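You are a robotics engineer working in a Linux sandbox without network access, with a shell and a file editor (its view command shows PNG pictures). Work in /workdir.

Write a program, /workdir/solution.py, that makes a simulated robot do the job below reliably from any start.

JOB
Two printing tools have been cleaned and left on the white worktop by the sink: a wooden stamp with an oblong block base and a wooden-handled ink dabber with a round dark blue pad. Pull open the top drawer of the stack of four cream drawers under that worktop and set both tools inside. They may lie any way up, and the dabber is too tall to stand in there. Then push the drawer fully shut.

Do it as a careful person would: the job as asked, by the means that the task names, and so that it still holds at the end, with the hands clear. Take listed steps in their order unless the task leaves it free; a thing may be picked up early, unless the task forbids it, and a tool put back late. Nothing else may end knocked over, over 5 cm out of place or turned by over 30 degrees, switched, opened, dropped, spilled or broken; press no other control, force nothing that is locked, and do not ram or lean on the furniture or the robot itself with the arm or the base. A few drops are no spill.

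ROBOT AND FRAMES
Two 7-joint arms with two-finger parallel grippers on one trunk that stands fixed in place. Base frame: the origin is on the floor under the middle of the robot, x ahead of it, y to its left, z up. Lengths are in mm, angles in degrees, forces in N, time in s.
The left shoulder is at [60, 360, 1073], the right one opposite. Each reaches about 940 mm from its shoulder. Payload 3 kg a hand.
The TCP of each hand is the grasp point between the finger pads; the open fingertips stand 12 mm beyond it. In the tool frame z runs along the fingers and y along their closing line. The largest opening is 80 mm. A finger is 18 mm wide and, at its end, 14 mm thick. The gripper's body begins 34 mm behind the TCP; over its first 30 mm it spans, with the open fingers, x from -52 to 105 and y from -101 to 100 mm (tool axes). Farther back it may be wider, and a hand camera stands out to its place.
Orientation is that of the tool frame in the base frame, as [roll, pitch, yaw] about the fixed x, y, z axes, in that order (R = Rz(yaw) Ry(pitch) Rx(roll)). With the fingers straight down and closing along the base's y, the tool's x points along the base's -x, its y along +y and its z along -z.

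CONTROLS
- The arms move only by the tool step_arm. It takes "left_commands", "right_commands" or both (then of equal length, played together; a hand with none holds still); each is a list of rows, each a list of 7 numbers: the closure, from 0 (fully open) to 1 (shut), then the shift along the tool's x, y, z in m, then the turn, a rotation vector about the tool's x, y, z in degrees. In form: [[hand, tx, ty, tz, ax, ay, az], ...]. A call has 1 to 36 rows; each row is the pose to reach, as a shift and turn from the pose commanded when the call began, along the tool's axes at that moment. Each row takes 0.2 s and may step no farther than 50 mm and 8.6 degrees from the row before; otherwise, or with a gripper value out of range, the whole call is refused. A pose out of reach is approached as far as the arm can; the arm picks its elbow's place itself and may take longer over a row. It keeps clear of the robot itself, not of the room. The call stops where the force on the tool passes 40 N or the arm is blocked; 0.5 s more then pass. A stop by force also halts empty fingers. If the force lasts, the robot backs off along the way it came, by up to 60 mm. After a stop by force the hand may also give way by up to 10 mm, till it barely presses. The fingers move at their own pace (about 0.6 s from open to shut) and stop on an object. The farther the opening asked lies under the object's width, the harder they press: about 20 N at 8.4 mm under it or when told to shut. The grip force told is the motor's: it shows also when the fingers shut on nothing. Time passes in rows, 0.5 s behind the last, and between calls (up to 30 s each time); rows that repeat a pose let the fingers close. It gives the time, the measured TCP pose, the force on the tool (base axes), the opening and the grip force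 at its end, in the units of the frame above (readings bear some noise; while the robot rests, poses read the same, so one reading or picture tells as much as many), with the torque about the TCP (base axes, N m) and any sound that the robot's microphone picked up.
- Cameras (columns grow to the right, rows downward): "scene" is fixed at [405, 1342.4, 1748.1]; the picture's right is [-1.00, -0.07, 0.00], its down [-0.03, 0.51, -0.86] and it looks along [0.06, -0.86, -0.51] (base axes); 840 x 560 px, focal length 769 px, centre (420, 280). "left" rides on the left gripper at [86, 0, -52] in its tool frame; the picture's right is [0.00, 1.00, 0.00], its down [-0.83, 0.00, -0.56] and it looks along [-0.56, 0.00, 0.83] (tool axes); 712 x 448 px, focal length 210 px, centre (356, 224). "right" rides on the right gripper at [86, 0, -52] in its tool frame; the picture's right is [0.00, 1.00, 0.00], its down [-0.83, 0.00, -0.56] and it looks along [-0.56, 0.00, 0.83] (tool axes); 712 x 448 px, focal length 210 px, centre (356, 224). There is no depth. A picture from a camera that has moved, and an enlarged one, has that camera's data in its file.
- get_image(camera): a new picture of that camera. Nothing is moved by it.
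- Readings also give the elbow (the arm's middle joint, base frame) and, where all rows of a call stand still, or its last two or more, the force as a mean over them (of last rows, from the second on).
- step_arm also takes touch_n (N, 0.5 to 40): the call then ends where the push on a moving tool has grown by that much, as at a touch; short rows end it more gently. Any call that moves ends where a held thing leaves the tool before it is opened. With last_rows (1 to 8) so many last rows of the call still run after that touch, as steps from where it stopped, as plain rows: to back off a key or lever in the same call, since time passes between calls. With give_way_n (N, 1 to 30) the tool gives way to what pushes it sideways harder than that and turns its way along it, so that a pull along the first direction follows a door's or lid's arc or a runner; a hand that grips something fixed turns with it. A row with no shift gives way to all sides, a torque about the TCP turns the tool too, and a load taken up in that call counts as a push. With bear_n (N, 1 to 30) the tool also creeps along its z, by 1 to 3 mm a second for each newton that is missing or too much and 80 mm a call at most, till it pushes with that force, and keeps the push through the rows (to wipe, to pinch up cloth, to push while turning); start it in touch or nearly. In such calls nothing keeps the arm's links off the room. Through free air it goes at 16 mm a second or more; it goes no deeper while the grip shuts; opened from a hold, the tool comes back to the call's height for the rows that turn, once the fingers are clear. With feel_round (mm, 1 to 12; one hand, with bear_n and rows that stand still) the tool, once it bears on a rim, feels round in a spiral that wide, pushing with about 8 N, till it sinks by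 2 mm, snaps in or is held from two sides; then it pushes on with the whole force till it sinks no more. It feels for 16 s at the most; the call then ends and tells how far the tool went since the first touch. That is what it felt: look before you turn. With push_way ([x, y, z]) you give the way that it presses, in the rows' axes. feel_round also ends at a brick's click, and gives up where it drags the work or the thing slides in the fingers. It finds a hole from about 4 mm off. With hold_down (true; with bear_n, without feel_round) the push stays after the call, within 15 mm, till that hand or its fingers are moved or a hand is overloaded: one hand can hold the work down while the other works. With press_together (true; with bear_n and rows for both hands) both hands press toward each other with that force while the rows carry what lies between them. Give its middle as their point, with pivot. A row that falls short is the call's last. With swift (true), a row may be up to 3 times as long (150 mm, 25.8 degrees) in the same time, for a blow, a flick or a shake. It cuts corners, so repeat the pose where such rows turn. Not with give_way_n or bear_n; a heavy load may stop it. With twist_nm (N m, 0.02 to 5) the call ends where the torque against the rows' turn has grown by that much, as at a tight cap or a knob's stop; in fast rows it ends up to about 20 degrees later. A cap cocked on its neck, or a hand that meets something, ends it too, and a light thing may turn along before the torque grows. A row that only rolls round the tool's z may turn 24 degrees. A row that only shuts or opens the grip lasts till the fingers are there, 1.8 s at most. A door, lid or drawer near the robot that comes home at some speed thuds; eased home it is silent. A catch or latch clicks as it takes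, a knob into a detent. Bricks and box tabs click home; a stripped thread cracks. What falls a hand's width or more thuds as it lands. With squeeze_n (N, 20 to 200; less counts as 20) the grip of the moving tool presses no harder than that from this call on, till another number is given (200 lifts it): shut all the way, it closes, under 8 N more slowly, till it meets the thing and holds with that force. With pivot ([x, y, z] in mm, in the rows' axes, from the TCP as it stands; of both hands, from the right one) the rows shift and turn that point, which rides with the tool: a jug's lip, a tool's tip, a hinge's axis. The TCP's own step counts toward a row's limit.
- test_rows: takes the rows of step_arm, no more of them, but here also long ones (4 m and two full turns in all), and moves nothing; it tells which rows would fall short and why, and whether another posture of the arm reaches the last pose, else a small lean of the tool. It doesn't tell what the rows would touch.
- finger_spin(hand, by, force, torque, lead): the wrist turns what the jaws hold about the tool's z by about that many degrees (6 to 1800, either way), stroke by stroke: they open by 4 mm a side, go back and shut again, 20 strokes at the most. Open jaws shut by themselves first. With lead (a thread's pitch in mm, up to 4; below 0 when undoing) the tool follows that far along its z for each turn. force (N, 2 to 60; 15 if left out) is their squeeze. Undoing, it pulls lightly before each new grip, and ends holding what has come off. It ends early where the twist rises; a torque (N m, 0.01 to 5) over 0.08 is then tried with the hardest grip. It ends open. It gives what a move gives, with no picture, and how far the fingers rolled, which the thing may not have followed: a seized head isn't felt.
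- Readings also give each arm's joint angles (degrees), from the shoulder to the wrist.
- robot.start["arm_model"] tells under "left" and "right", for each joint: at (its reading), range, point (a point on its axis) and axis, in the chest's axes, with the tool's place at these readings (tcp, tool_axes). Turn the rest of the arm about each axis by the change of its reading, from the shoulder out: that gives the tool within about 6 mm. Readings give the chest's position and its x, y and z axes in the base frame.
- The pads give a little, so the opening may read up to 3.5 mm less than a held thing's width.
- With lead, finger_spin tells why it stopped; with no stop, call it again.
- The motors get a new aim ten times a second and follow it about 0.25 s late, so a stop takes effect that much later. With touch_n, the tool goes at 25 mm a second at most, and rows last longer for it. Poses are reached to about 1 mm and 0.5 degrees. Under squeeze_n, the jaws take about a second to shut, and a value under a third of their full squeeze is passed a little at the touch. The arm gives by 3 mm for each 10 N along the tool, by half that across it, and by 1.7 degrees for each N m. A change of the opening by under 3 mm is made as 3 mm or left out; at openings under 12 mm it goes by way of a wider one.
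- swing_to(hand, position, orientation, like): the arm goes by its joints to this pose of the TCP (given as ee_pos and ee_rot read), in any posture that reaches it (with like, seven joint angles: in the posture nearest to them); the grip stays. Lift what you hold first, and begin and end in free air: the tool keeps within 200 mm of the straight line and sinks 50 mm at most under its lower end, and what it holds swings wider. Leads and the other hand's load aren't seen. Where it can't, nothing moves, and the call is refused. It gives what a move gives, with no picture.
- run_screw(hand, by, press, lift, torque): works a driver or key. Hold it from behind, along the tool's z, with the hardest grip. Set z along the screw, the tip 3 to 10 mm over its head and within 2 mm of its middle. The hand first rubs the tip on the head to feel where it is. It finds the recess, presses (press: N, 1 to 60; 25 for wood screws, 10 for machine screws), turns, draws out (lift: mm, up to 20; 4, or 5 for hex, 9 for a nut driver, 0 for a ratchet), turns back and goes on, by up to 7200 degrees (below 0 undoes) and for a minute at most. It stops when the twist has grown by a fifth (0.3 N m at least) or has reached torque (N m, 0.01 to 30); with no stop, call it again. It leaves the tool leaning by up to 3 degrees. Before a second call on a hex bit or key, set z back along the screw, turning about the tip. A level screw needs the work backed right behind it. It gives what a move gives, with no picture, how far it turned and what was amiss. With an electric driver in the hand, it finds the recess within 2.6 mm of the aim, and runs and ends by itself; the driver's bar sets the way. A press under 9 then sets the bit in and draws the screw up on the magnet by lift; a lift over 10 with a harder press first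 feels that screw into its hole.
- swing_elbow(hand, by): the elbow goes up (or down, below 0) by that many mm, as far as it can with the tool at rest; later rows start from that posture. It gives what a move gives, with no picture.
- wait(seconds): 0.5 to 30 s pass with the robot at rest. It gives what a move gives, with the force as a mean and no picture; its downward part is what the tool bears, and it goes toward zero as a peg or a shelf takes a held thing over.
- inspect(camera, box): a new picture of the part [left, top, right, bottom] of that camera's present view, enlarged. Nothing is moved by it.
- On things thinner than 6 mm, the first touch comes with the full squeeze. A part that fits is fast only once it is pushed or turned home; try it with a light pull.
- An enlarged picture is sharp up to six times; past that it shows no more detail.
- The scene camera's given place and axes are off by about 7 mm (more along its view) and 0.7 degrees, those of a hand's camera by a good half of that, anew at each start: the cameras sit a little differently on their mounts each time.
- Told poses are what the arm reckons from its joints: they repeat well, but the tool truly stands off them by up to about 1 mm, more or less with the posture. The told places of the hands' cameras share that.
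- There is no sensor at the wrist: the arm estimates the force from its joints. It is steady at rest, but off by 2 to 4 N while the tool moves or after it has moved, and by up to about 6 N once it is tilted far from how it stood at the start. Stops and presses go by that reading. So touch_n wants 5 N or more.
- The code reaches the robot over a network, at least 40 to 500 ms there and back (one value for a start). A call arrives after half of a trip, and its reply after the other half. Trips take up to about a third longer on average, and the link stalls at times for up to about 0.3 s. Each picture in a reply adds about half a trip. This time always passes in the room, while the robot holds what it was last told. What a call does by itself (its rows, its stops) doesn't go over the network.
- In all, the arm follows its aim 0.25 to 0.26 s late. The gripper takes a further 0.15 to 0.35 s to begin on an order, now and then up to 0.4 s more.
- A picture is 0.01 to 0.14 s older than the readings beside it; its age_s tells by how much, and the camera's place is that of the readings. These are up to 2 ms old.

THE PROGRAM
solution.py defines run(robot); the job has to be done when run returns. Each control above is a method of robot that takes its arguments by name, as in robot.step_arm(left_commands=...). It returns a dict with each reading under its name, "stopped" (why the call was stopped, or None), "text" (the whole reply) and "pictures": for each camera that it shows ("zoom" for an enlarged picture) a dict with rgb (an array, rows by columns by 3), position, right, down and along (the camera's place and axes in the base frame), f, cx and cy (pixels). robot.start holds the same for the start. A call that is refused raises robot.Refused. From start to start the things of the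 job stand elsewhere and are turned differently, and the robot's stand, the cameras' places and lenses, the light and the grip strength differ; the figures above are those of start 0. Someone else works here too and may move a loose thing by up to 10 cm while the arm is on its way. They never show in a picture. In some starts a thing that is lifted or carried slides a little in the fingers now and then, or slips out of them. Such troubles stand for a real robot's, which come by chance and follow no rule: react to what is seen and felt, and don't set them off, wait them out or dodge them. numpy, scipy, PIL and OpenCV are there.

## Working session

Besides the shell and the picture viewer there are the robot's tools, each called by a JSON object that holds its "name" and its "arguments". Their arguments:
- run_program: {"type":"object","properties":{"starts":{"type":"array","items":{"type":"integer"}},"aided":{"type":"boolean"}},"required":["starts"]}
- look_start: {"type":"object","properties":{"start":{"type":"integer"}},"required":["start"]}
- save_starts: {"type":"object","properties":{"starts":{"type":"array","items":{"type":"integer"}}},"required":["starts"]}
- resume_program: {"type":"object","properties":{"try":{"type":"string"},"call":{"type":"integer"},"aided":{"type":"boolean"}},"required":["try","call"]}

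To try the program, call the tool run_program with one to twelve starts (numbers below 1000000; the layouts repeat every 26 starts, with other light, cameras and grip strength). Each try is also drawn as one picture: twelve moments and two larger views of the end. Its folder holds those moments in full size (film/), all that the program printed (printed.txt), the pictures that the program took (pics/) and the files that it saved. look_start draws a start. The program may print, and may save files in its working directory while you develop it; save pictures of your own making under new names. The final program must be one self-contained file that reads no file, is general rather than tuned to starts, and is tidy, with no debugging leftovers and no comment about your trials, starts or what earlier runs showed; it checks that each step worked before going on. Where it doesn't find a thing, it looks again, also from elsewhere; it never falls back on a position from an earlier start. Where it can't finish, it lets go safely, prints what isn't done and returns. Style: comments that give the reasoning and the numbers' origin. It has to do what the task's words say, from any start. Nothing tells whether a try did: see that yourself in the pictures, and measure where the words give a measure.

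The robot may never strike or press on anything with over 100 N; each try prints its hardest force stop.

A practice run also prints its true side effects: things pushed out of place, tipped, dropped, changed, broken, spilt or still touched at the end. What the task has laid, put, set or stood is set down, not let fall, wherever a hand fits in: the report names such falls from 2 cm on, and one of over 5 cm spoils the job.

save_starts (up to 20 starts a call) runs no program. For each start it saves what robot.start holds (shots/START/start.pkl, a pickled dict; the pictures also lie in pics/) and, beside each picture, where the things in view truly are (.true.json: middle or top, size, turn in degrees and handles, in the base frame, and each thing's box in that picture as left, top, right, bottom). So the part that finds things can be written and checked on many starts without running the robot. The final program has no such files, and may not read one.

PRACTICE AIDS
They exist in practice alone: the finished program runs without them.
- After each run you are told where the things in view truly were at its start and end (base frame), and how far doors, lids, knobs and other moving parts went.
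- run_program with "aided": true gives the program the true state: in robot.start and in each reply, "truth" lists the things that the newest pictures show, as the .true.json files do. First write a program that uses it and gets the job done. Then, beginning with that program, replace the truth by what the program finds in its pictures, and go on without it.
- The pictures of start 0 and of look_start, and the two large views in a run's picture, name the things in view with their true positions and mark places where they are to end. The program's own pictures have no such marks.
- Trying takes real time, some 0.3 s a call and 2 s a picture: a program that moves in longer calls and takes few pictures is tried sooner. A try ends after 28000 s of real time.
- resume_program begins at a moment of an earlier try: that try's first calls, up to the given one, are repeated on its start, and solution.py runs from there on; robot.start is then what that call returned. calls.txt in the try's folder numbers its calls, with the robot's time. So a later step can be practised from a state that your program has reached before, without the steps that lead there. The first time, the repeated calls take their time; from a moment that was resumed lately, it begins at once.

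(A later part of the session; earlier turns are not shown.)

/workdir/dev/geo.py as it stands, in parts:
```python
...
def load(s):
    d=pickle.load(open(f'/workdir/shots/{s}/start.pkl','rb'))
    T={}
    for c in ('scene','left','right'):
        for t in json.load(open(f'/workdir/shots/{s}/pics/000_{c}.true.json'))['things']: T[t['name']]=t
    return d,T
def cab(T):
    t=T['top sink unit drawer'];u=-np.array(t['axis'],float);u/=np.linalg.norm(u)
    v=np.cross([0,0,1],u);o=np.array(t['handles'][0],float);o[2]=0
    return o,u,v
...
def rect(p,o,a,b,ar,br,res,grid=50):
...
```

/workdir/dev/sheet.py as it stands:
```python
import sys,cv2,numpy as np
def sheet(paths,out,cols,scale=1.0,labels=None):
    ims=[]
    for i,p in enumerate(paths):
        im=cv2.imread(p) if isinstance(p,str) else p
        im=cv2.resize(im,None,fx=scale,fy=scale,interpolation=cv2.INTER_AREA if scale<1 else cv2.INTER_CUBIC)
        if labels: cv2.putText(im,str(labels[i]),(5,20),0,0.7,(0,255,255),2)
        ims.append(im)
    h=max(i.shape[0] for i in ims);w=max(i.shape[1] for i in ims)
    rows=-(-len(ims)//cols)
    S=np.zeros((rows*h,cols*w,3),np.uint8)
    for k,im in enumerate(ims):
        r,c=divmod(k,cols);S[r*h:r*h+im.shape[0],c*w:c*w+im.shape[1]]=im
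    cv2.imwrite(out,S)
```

View /workdir/dev/a.png

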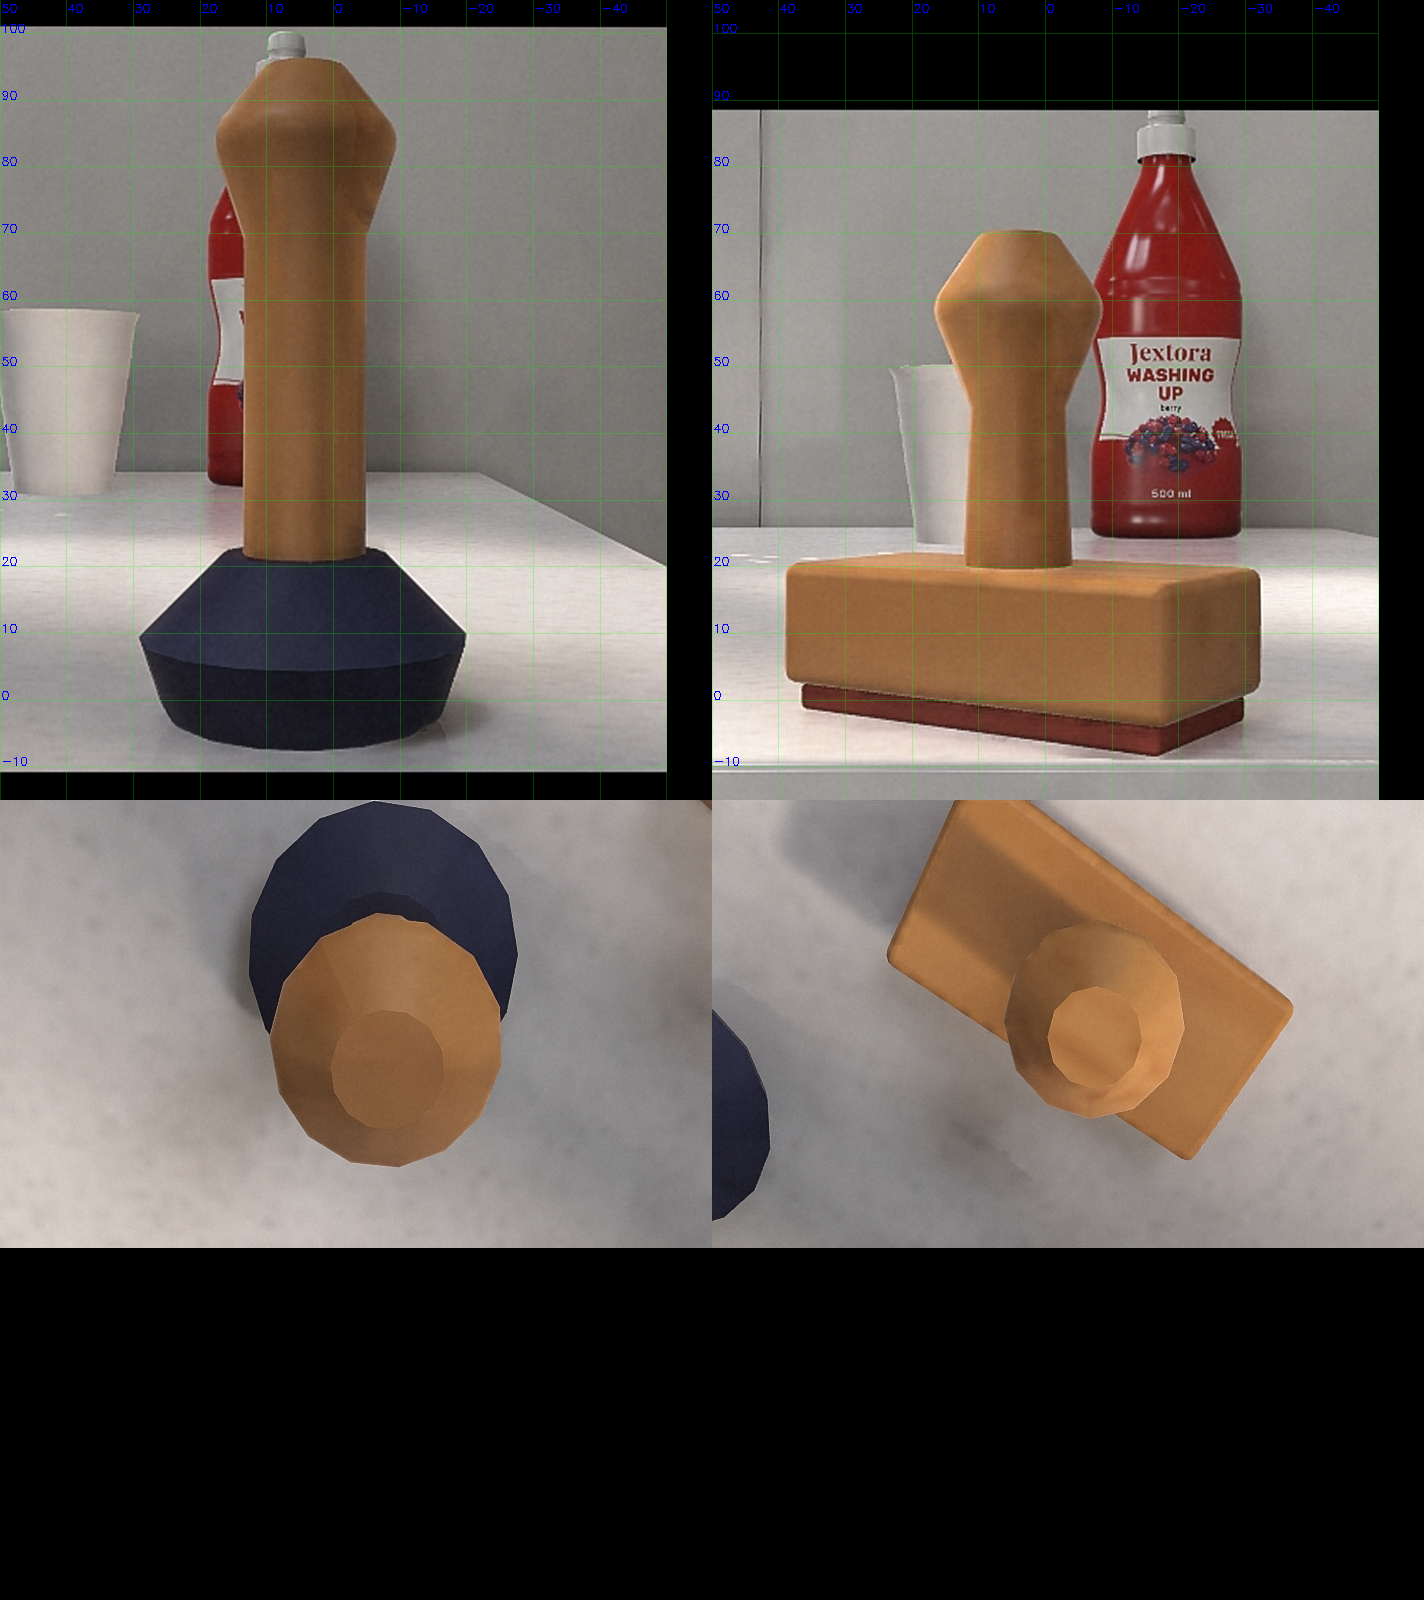

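View /workdir/dev/b.png

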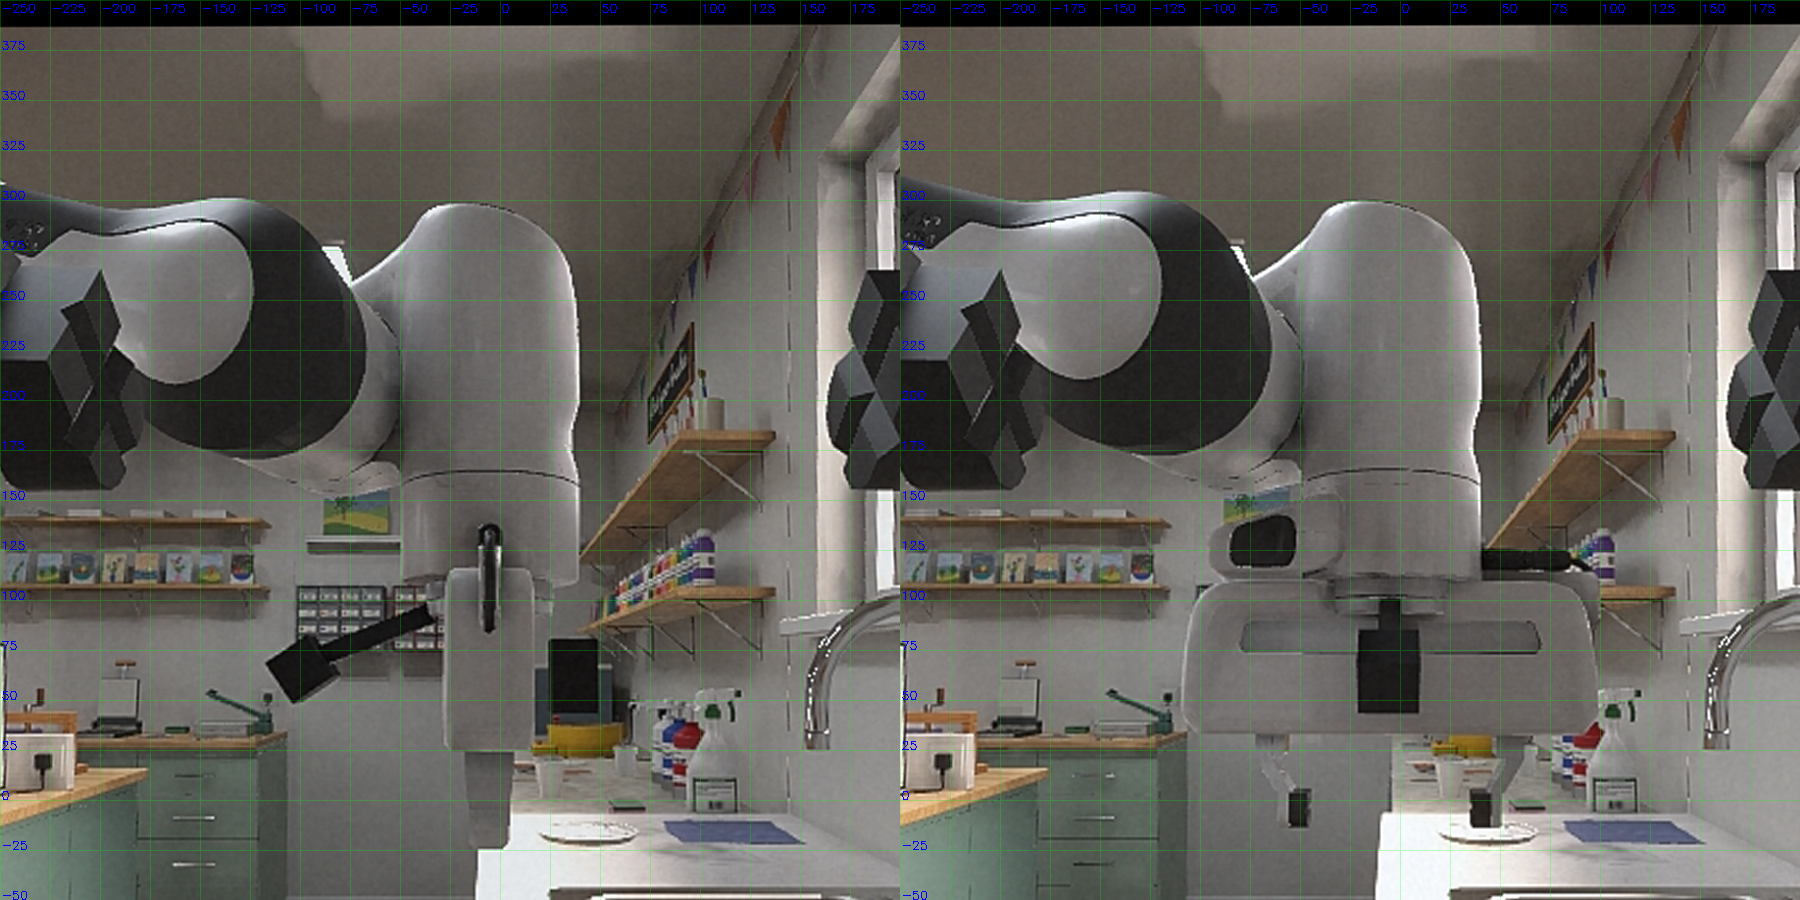

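```bash
cd /workdir; python3 -c "
import sys,glob,cv2; sys.path.insert(0,'dev')
from sheet import sheet
L=[(s,c) for s in (0,3,11,15,22,30) for c in ('left','right')]
a=[cv2.imread(f'shots/{s}/pics/000_{c}.png')[265:365,200:510] for s,c in L]
sheet(a,'dev/a.png',2,3.0,L)
"
```

```text
(no output)
```

View /workdir/dev/a.png

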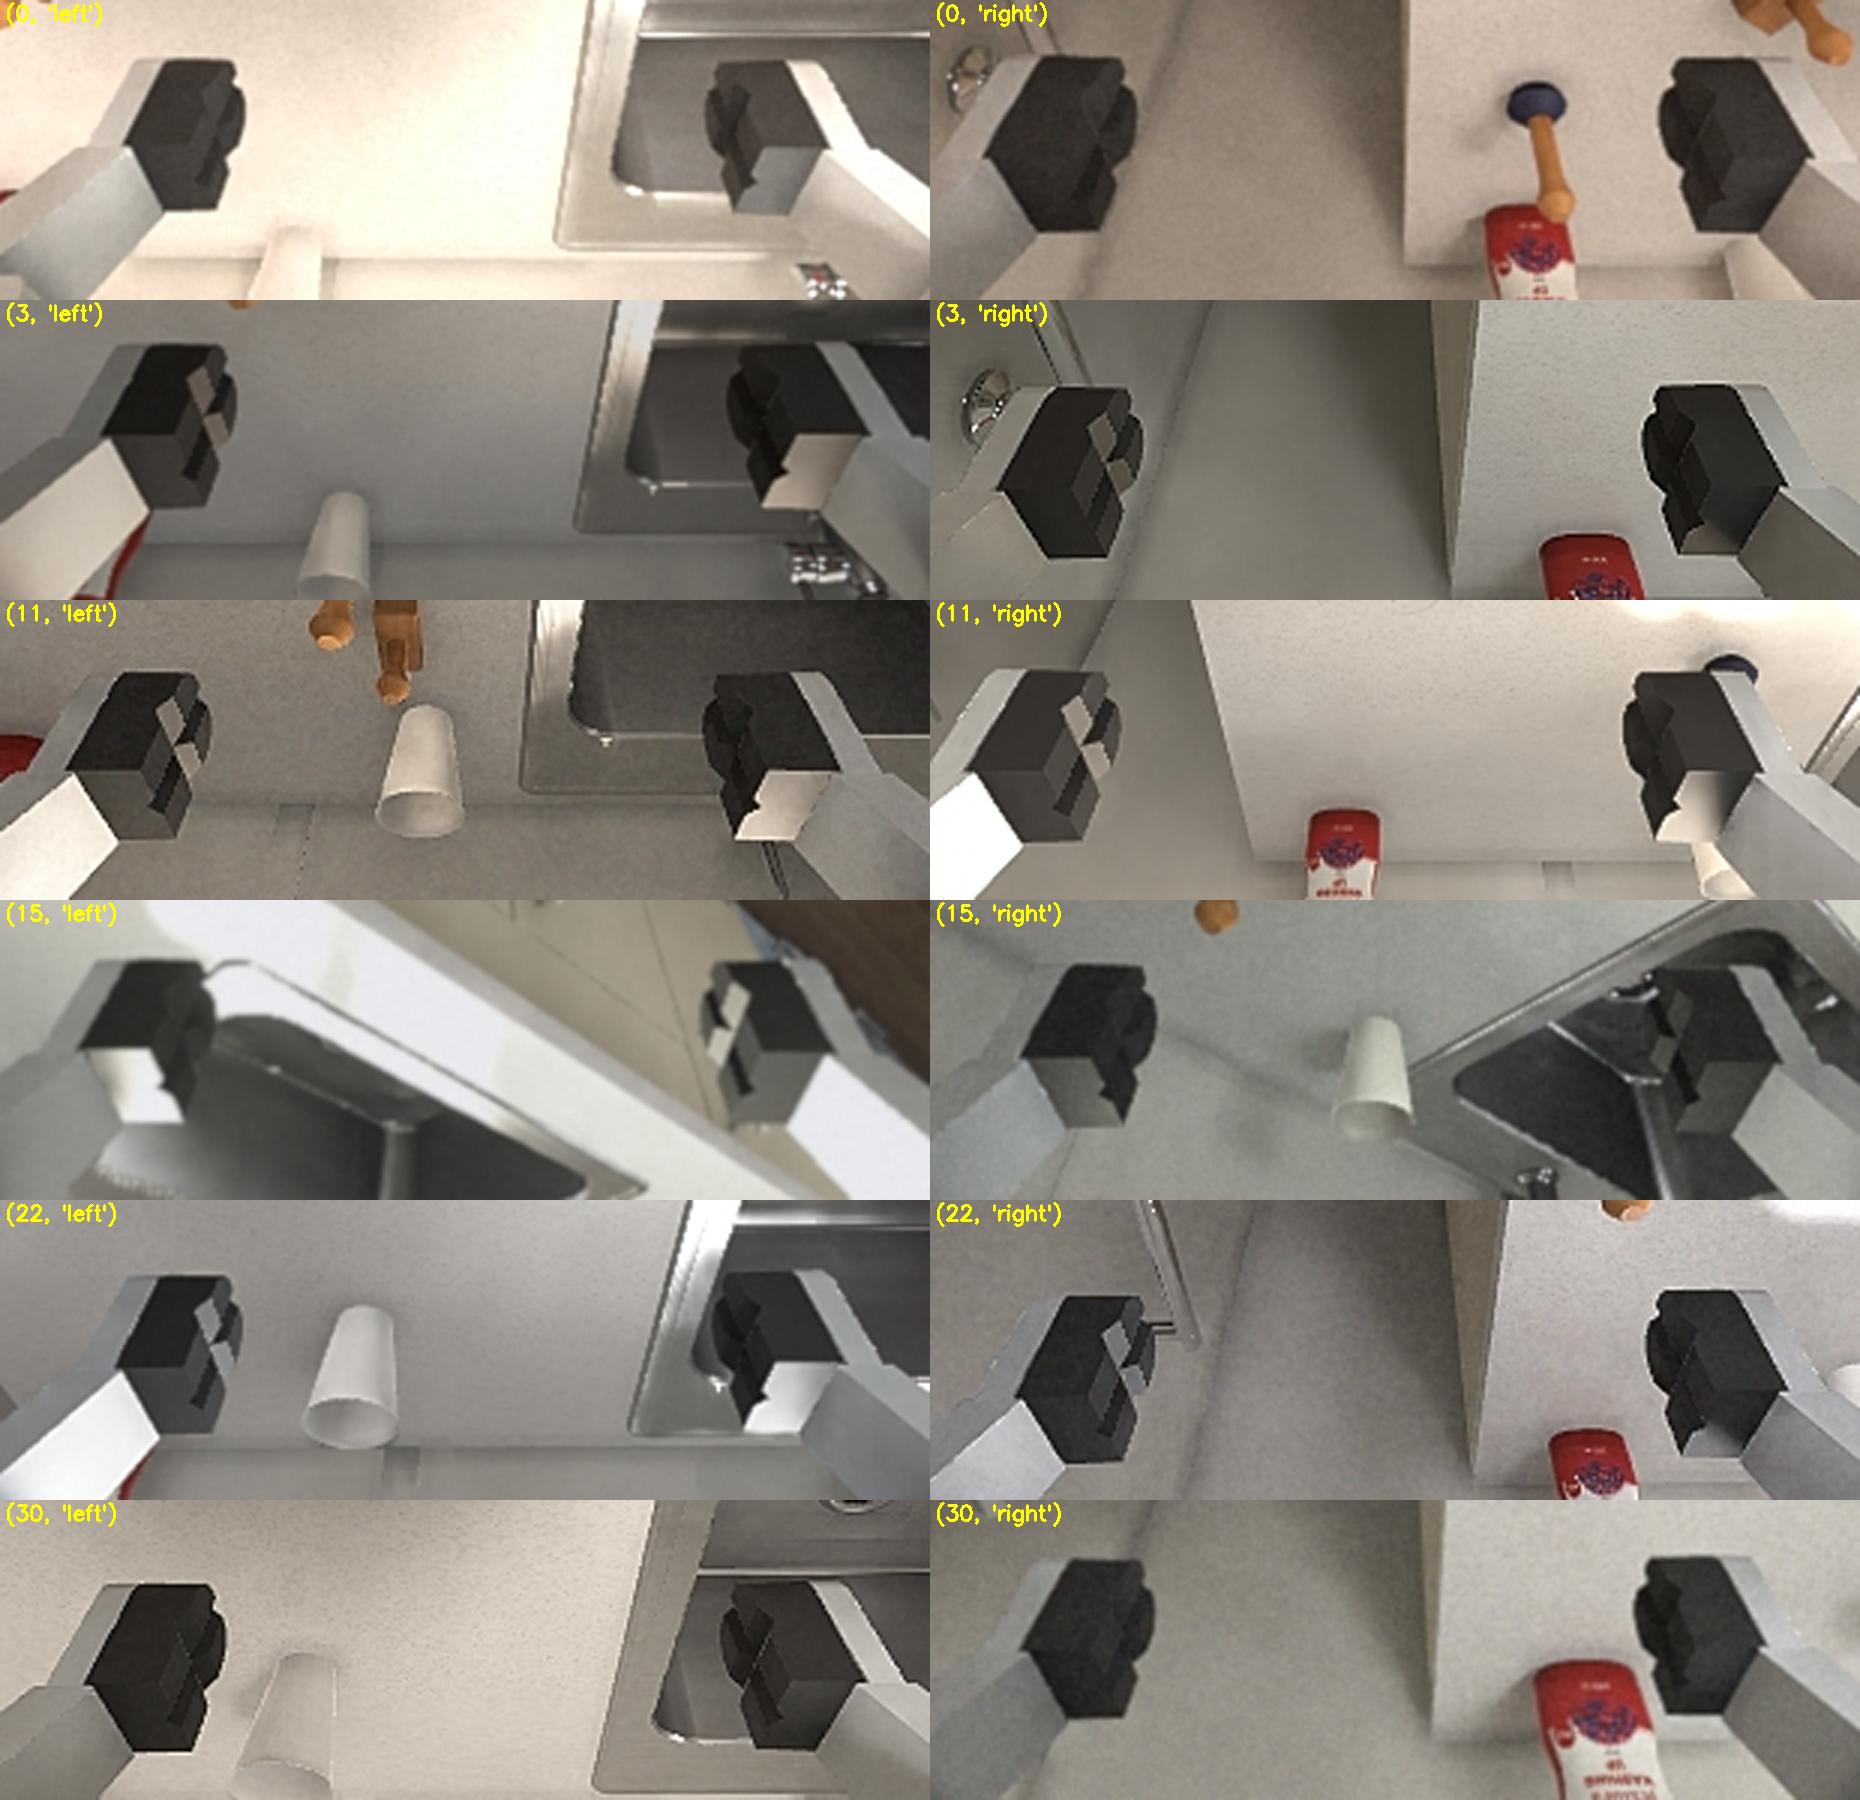

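```bash
cd /workdir; cat > dev/t4.py <<'E'
import sys; sys.path.insert(0,'dev')
from geo import *
from sheet import sheet
from scipy.spatial.transform import Rotation as Rot
from scipy.ndimage import map_coordinates
np.set_printoptions(precision=2,suppress=True,linewidth=200)
# mean camera pose in the tool frame
C=[];A=[]
for s in range(40):
    d,T=load(s)
    for h in ('left','right'):
        R=Rot.from_euler('xyz',d[h+'_ee_rot'],degrees=True).as_matrix();p=d['pictures'][h]
        C.append(R.T@(p['position']-d[h+'_ee_pos']));A.append(R.T@np.column_stack([p['right'],p['down'],p['along']]))
print(np.mean(C,0),np.std(C,0));print(np.round(np.mean(A,0),4).tolist(),np.std(A,0).max())
C=np.mean(C,0);A=np.mean(A,0);f=209.6
def back(px,x=9,off=np.zeros(3)):
    r=A@np.array([(px[0]-356)/f,(px[1]-224)/f,1]);c=C+off;return c+r*(x-c[0])/r[0]
def pr(P,off):
    d=(P-C-off)@A;return np.stack([356+f*d[...,0]/d[...,2],224+f*d[...,1]/d[...,2]],-1)
def model(off):
    pts=[back(p,9,off) for p in [(262.3,284),(237.7,284),(219.3,317.3)]]+[back(p,9,off) for p in [(449.3,284.3),(475.7,284.3),(494,317.7)]]
    return np.array(pts)
def samples(M):
    P=[];N=[]
    for k in (0,3):
        a,b,c=M[k:k+3];cen=(a+c)/2
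        for e0,e1 in ((a,b),(b,c)):
            t=(e1-e0)/np.linalg.norm(e1-e0);n=np.cross(t,[1,0,0]);n*=np.sign(n@(e0-cen))
            for w in np.linspace(.1,.9,8):P.append(e0+(e1-e0)*w);N.append(n)
    return np.array(P),np.array(N)
def fit(rgb,M):
    g=np.log(cv2.GaussianBlur(rgb.astype(np.float32).mean(2),(0,0),0.7)+10)
    P,N=samples(M);off=np.zeros(3)
    for step,n,w in ((1.5,8,1.3),(0.5,4,0.8),(0.15,4,0.6)):
        G=off+step*np.stack(np.meshgrid(*[np.arange(-n,n+1)]*3),-1).reshape(-1,3)
        def at(Q):q=pr(Q[None],G[:,None])-0.5;return map_coordinates(g,[q[...,1],q[...,0]],order=1)
        sc=np.tanh(at(P+w*N)-at(P-w*N)).mean(1);off=G[sc.argmax()]
    return off,sc.max()
o0=np.zeros(3)
for it in range(3):
    M=model(o0);res={(s,h):fit(load(s)[0]['pictures'][h]['rgb'],M) for s in range(40) for h in ('left','right')}
    O=np.array([r[0] for r in res.values()]);print(M);print('mean',O.mean(0),'sd',O.std(0),'min score',min(r[1] for r in res.values()))
    o0=o0-O.mean(0)
pickle.dump(res,open('dev/offs.pkl','wb'))
print(res[(10,'right')],np.sort([r[1] for r in res.values()]));print(np.abs(O).max(0))
ims=[]
for k in sorted(res,key=lambda k:res[k][1])[:10]:
    im=cv2.resize(load(k[0])[0]['pictures'][k[1]]['rgb'][265:365,200:510,::-1],None,fx=3,fy=3,interpolation=cv2.INTER_CUBIC)
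    q=((pr(M,res[k][0])-[200,265])*3).astype(np.int32);cv2.polylines(im,[q[:3],q[3:]],False,(0,255,0));ims.append(im)
sheet(ims,'dev/a.png',2)
E
python3 dev/t4.py
```

```text
[ 86.46   0.17 -51.72] [0.81 0.85 0.72]
[[-0.0002, -0.827, -0.5622], [1.0, -0.0002, 0.0], [-0.0001, -0.5622, 0.827]] 0.0011150626880236454
[[  9.   -43.18  12.87]
 [  9.   -54.56  12.87]
 [  9.   -54.15  -3.69]
 [  9.    43.26  12.67]
 [  9.    55.45  12.67]
 [  9.    54.88  -3.88]]
mean [ 7.62 -0.04 -2.76] sd [3.51 3.26 4.21] min score 0.38881648
[[  9.   -38.88   9.28]
 [  9.   -49.14   9.28]
 [  9.   -48.77  -5.65]
 [  9.    39.06   9.1 ]
 [  9.    50.05   9.1 ]
 [  9.    49.54  -5.83]]
mean [-0.31  0.25 -0.07] sd [3.1  2.56 3.55] min score 0.5668597
[[  9.   -39.31   9.6 ]
 [  9.   -49.61   9.6 ]
 [  9.   -49.24  -5.39]
 [  9.    38.98   9.42]
 [  9.    50.02   9.42]
 [  9.    49.51  -5.57]]
mean [ 0.03 -0.01  0.  ] sd [3.12 2.57 3.56] min score 0.5666168
(array([-3.35, -2.  ,  1.35]), np.float32(0.7520534)) [0.57 0.57 0.57 0.57 0.57 0.58 0.58 0.58 0.58 0.58 0.59 0.6  0.6  0.6  0.61 0.61 0.61 0.61 0.61 0.62 0.62 0.62 0.62 0.62 0.63 0.63 0.63 0.64 0.65 0.65 0.65 0.65 0.65 0.65 0.65 0.66 0.66 0.66 0.66
 0.66 0.66 0.66 0.67 0.67 0.67 0.67 0.68 0.68 0.68 0.68 0.68 0.68 0.68 0.69 0.69 0.7  0.7  0.7  0.7  0.7  0.71 0.71 0.71 0.71 0.71 0.72 0.72 0.73 0.73 0.74 0.74 0.74 0.75 0.76 0.76 0.77 0.78 0.79
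 0.79 0.81]
[8.   7.   8.15]
```

View /workdir/dev/a.png

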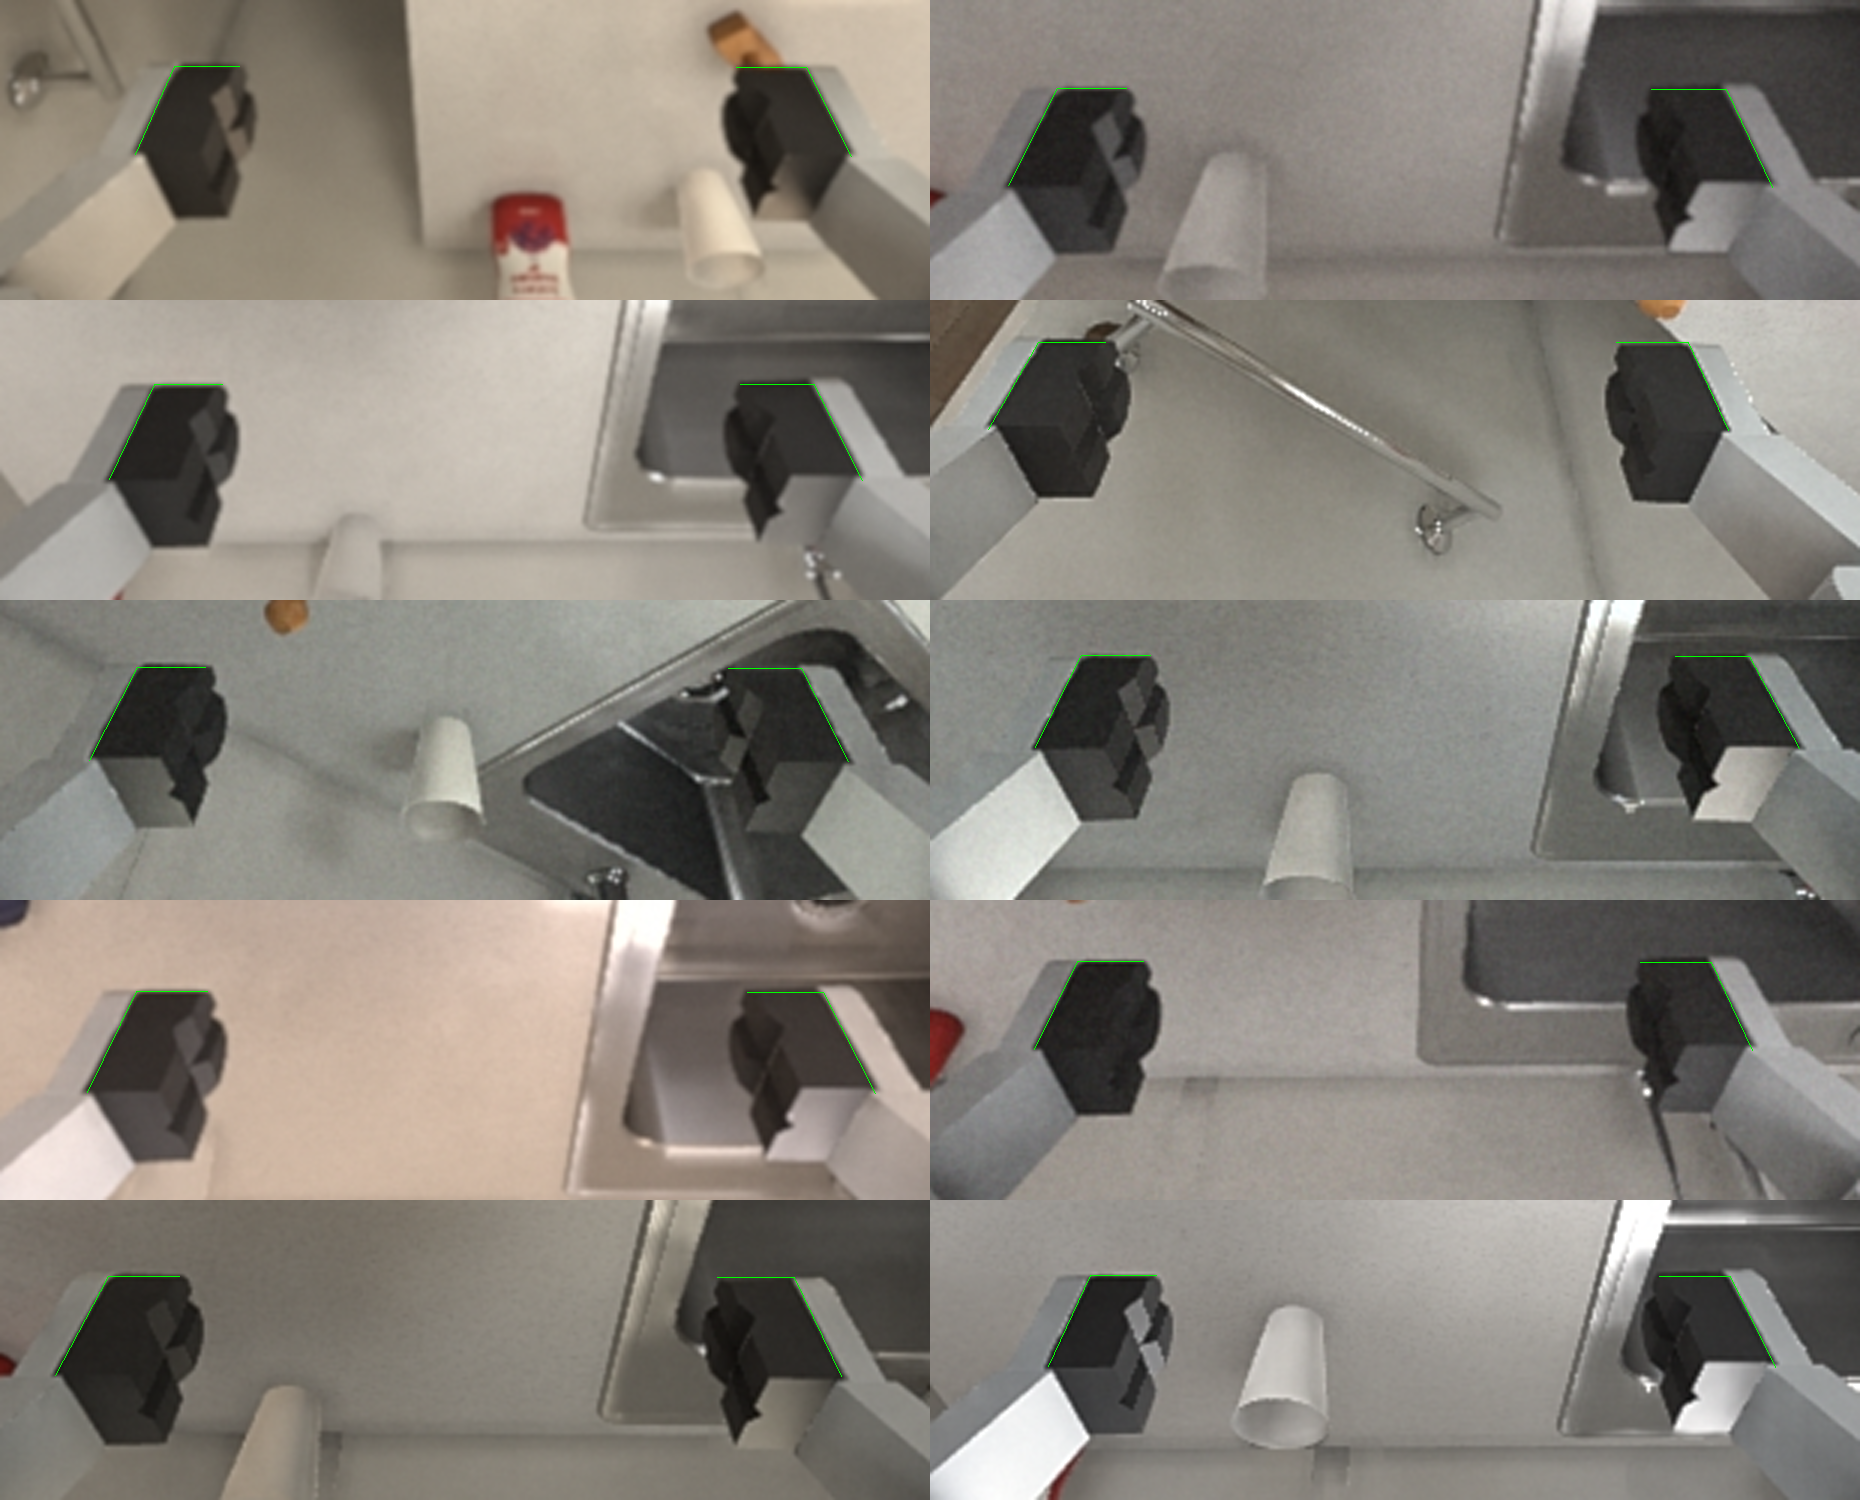

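```bash
cd /workdir; cat > dev/t5.py <<'E'
import sys; sys.path.insert(0,'dev')
from geo import *
from sheet import sheet
from scipy.spatial.transform import Rotation as Rot
Z=np.array([0,0,1.]);offs=pickle.load(open('dev/offs.pkl','rb'))
def cal(s,h):
    d,T=load(s);p=dict(d['pictures'][h]);R=Rot.from_euler('xyz',d[h+'_ee_rot'],degrees=True).as_matrix()
    p['position']=np.array(d[h+'_ee_pos'])+R@(np.array([86.46,0,-51.72])+offs[s,h][0]);return p,cab(T)
if __name__=='__main__':
    ims=[];L=[(s,h) for s in (4,9,11,15,20,25) for h in ('left','right')]
    for s,h in L:
        p,(o,u,v)=cal(s,h);ims.append(rect(p,o+910*Z,v,u,(1000,-500),(650,-250),3,100))
    acc={'above':[], 'front':[]}
    for s in range(40):
        for h in ('left','right'):
            p,(o,u,v)=cal(s,h);cu=(p['position']-o)@u
            im=rect(p,o+910*Z,v,u,(900,-330),(650,-100),1,0).astype(float)
            acc['above' if cu>10 else 'front'].append(im)
    for k,a in acc.items():
        a=np.array(a);n=(a.sum(-1)>0).sum(0);m=(a.sum(0)/np.maximum(n,1)[...,None]).astype(np.uint8);cv2.imwrite(f'dev/{k}.png',m)
        g=m.mean(2)
        print(k,len(a),'u edge',[(100-0-i+0,0) for i in []],[(650-i,int(g[i,700:1000].mean())) for i in range(640,662)])
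        print(' v end',[(900-i,int(g[450:600,i].mean())) for i in range(1150,1172,2)])
        print(' v sink',[(900-i,int(g[380:480,i].mean())) for i in range(520,580,2)])
        print(' u sink',[(650-i,int(g[i,400:500].mean())) for i in range(505,565,2)])
    sheet(ims,'dev/a.png',4,1,L);sheet(['dev/above.png','dev/front.png'],'dev/b.png',2,0.7)
E
python3 dev/t5.py
```

```text
above 12 u edge [] [(10, 174), (9, 174), (8, 174), (7, 175), (6, 175), (5, 175), (4, 176), (3, 176), (2, 177), (1, 177), (0, 173), (-1, 163), (-2, 156), (-3, 134), (-4, 119), (-5, 112), (-6, 92), (-7, 78), (-8, 75), (-9, 76), (-10, 76), (-11, 76)]
 v end [(-250, 160), (-252, 160), (-254, 161), (-256, 162), (-258, 160), (-260, 147), (-262, 125), (-264, 98), (-266, 82), (-268, 77), (-270, 78)]
 v sink [(380, 99), (378, 99), (376, 98), (374, 98), (372, 97), (370, 97), (368, 96), (366, 96), (364, 97), (362, 104), (360, 115), (358, 131), (356, 145), (354, 166), (352, 180), (350, 180), (348, 181), (346, 181), (344, 181), (342, 180), (340, 178), (338, 176), (336, 175), (334, 173), (332, 185), (330, 191), (328, 188), (326, 176), (324, 160), (322, 131)]
 u sink [(145, 95), (143, 94), (141, 94), (139, 93), (137, 92), (135, 91), (133, 90), (131, 88), (129, 103), (127, 129), (125, 136), (123, 139), (121, 140), (119, 133), (117, 135), (115, 135), (113, 135), (111, 135), (109, 134), (107, 149), (105, 166), (103, 168), (101, 155), (99, 147), (97, 144), (95, 142), (93, 144), (91, 144), (89, 145), (87, 162)]
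front 68 u edge [] [(10, 194), (9, 194), (8, 195), (7, 195), (6, 195), (5, 195), (4, 196), (3, 196), (2, 196), (1, 196), (0, 194), (-1, 188), (-2, 180), (-3, 171), (-4, 162), (-5, 155), (-6, 148), (-7, 143), (-8, 139), (-9, 136), (-10, 134), (-11, 132)]
 v end [(-250, 176), (-252, 176), (-254, 176), (-256, 174), (-258, 173), (-260, 171), (-262, 156), (-264, 124), (-266, 96), (-268, 87), (-270, 83)]
 v sink [(380, 83), (378, 83), (376, 83), (374, 83), (372, 82), (370, 83), (368, 85), (366, 88), (364, 92), (362, 98), (360, 107), (358, 123), (356, 143), (354, 161), (352, 171), (350, 176), (348, 178), (346, 178), (344, 178), (342, 177), (340, 176), (338, 174), (336, 175), (334, 177), (332, 180), (330, 184), (328, 187), (326, 184), (324, 173), (322, 156)]
 u sink [(145, 107), (143, 107), (141, 108), (139, 109), (137, 110), (135, 111), (133, 113), (131, 119), (129, 132), (127, 157), (125, 175), (123, 182), (121, 184), (119, 186), (117, 186), (115, 184), (113, 184), (111, 184), (109, 186), (107, 189), (105, 194), (103, 194), (101, 193), (99, 191), (97, 187), (95, 177), (93, 160), (91, 158), (89, 171), (87, 193)]
```

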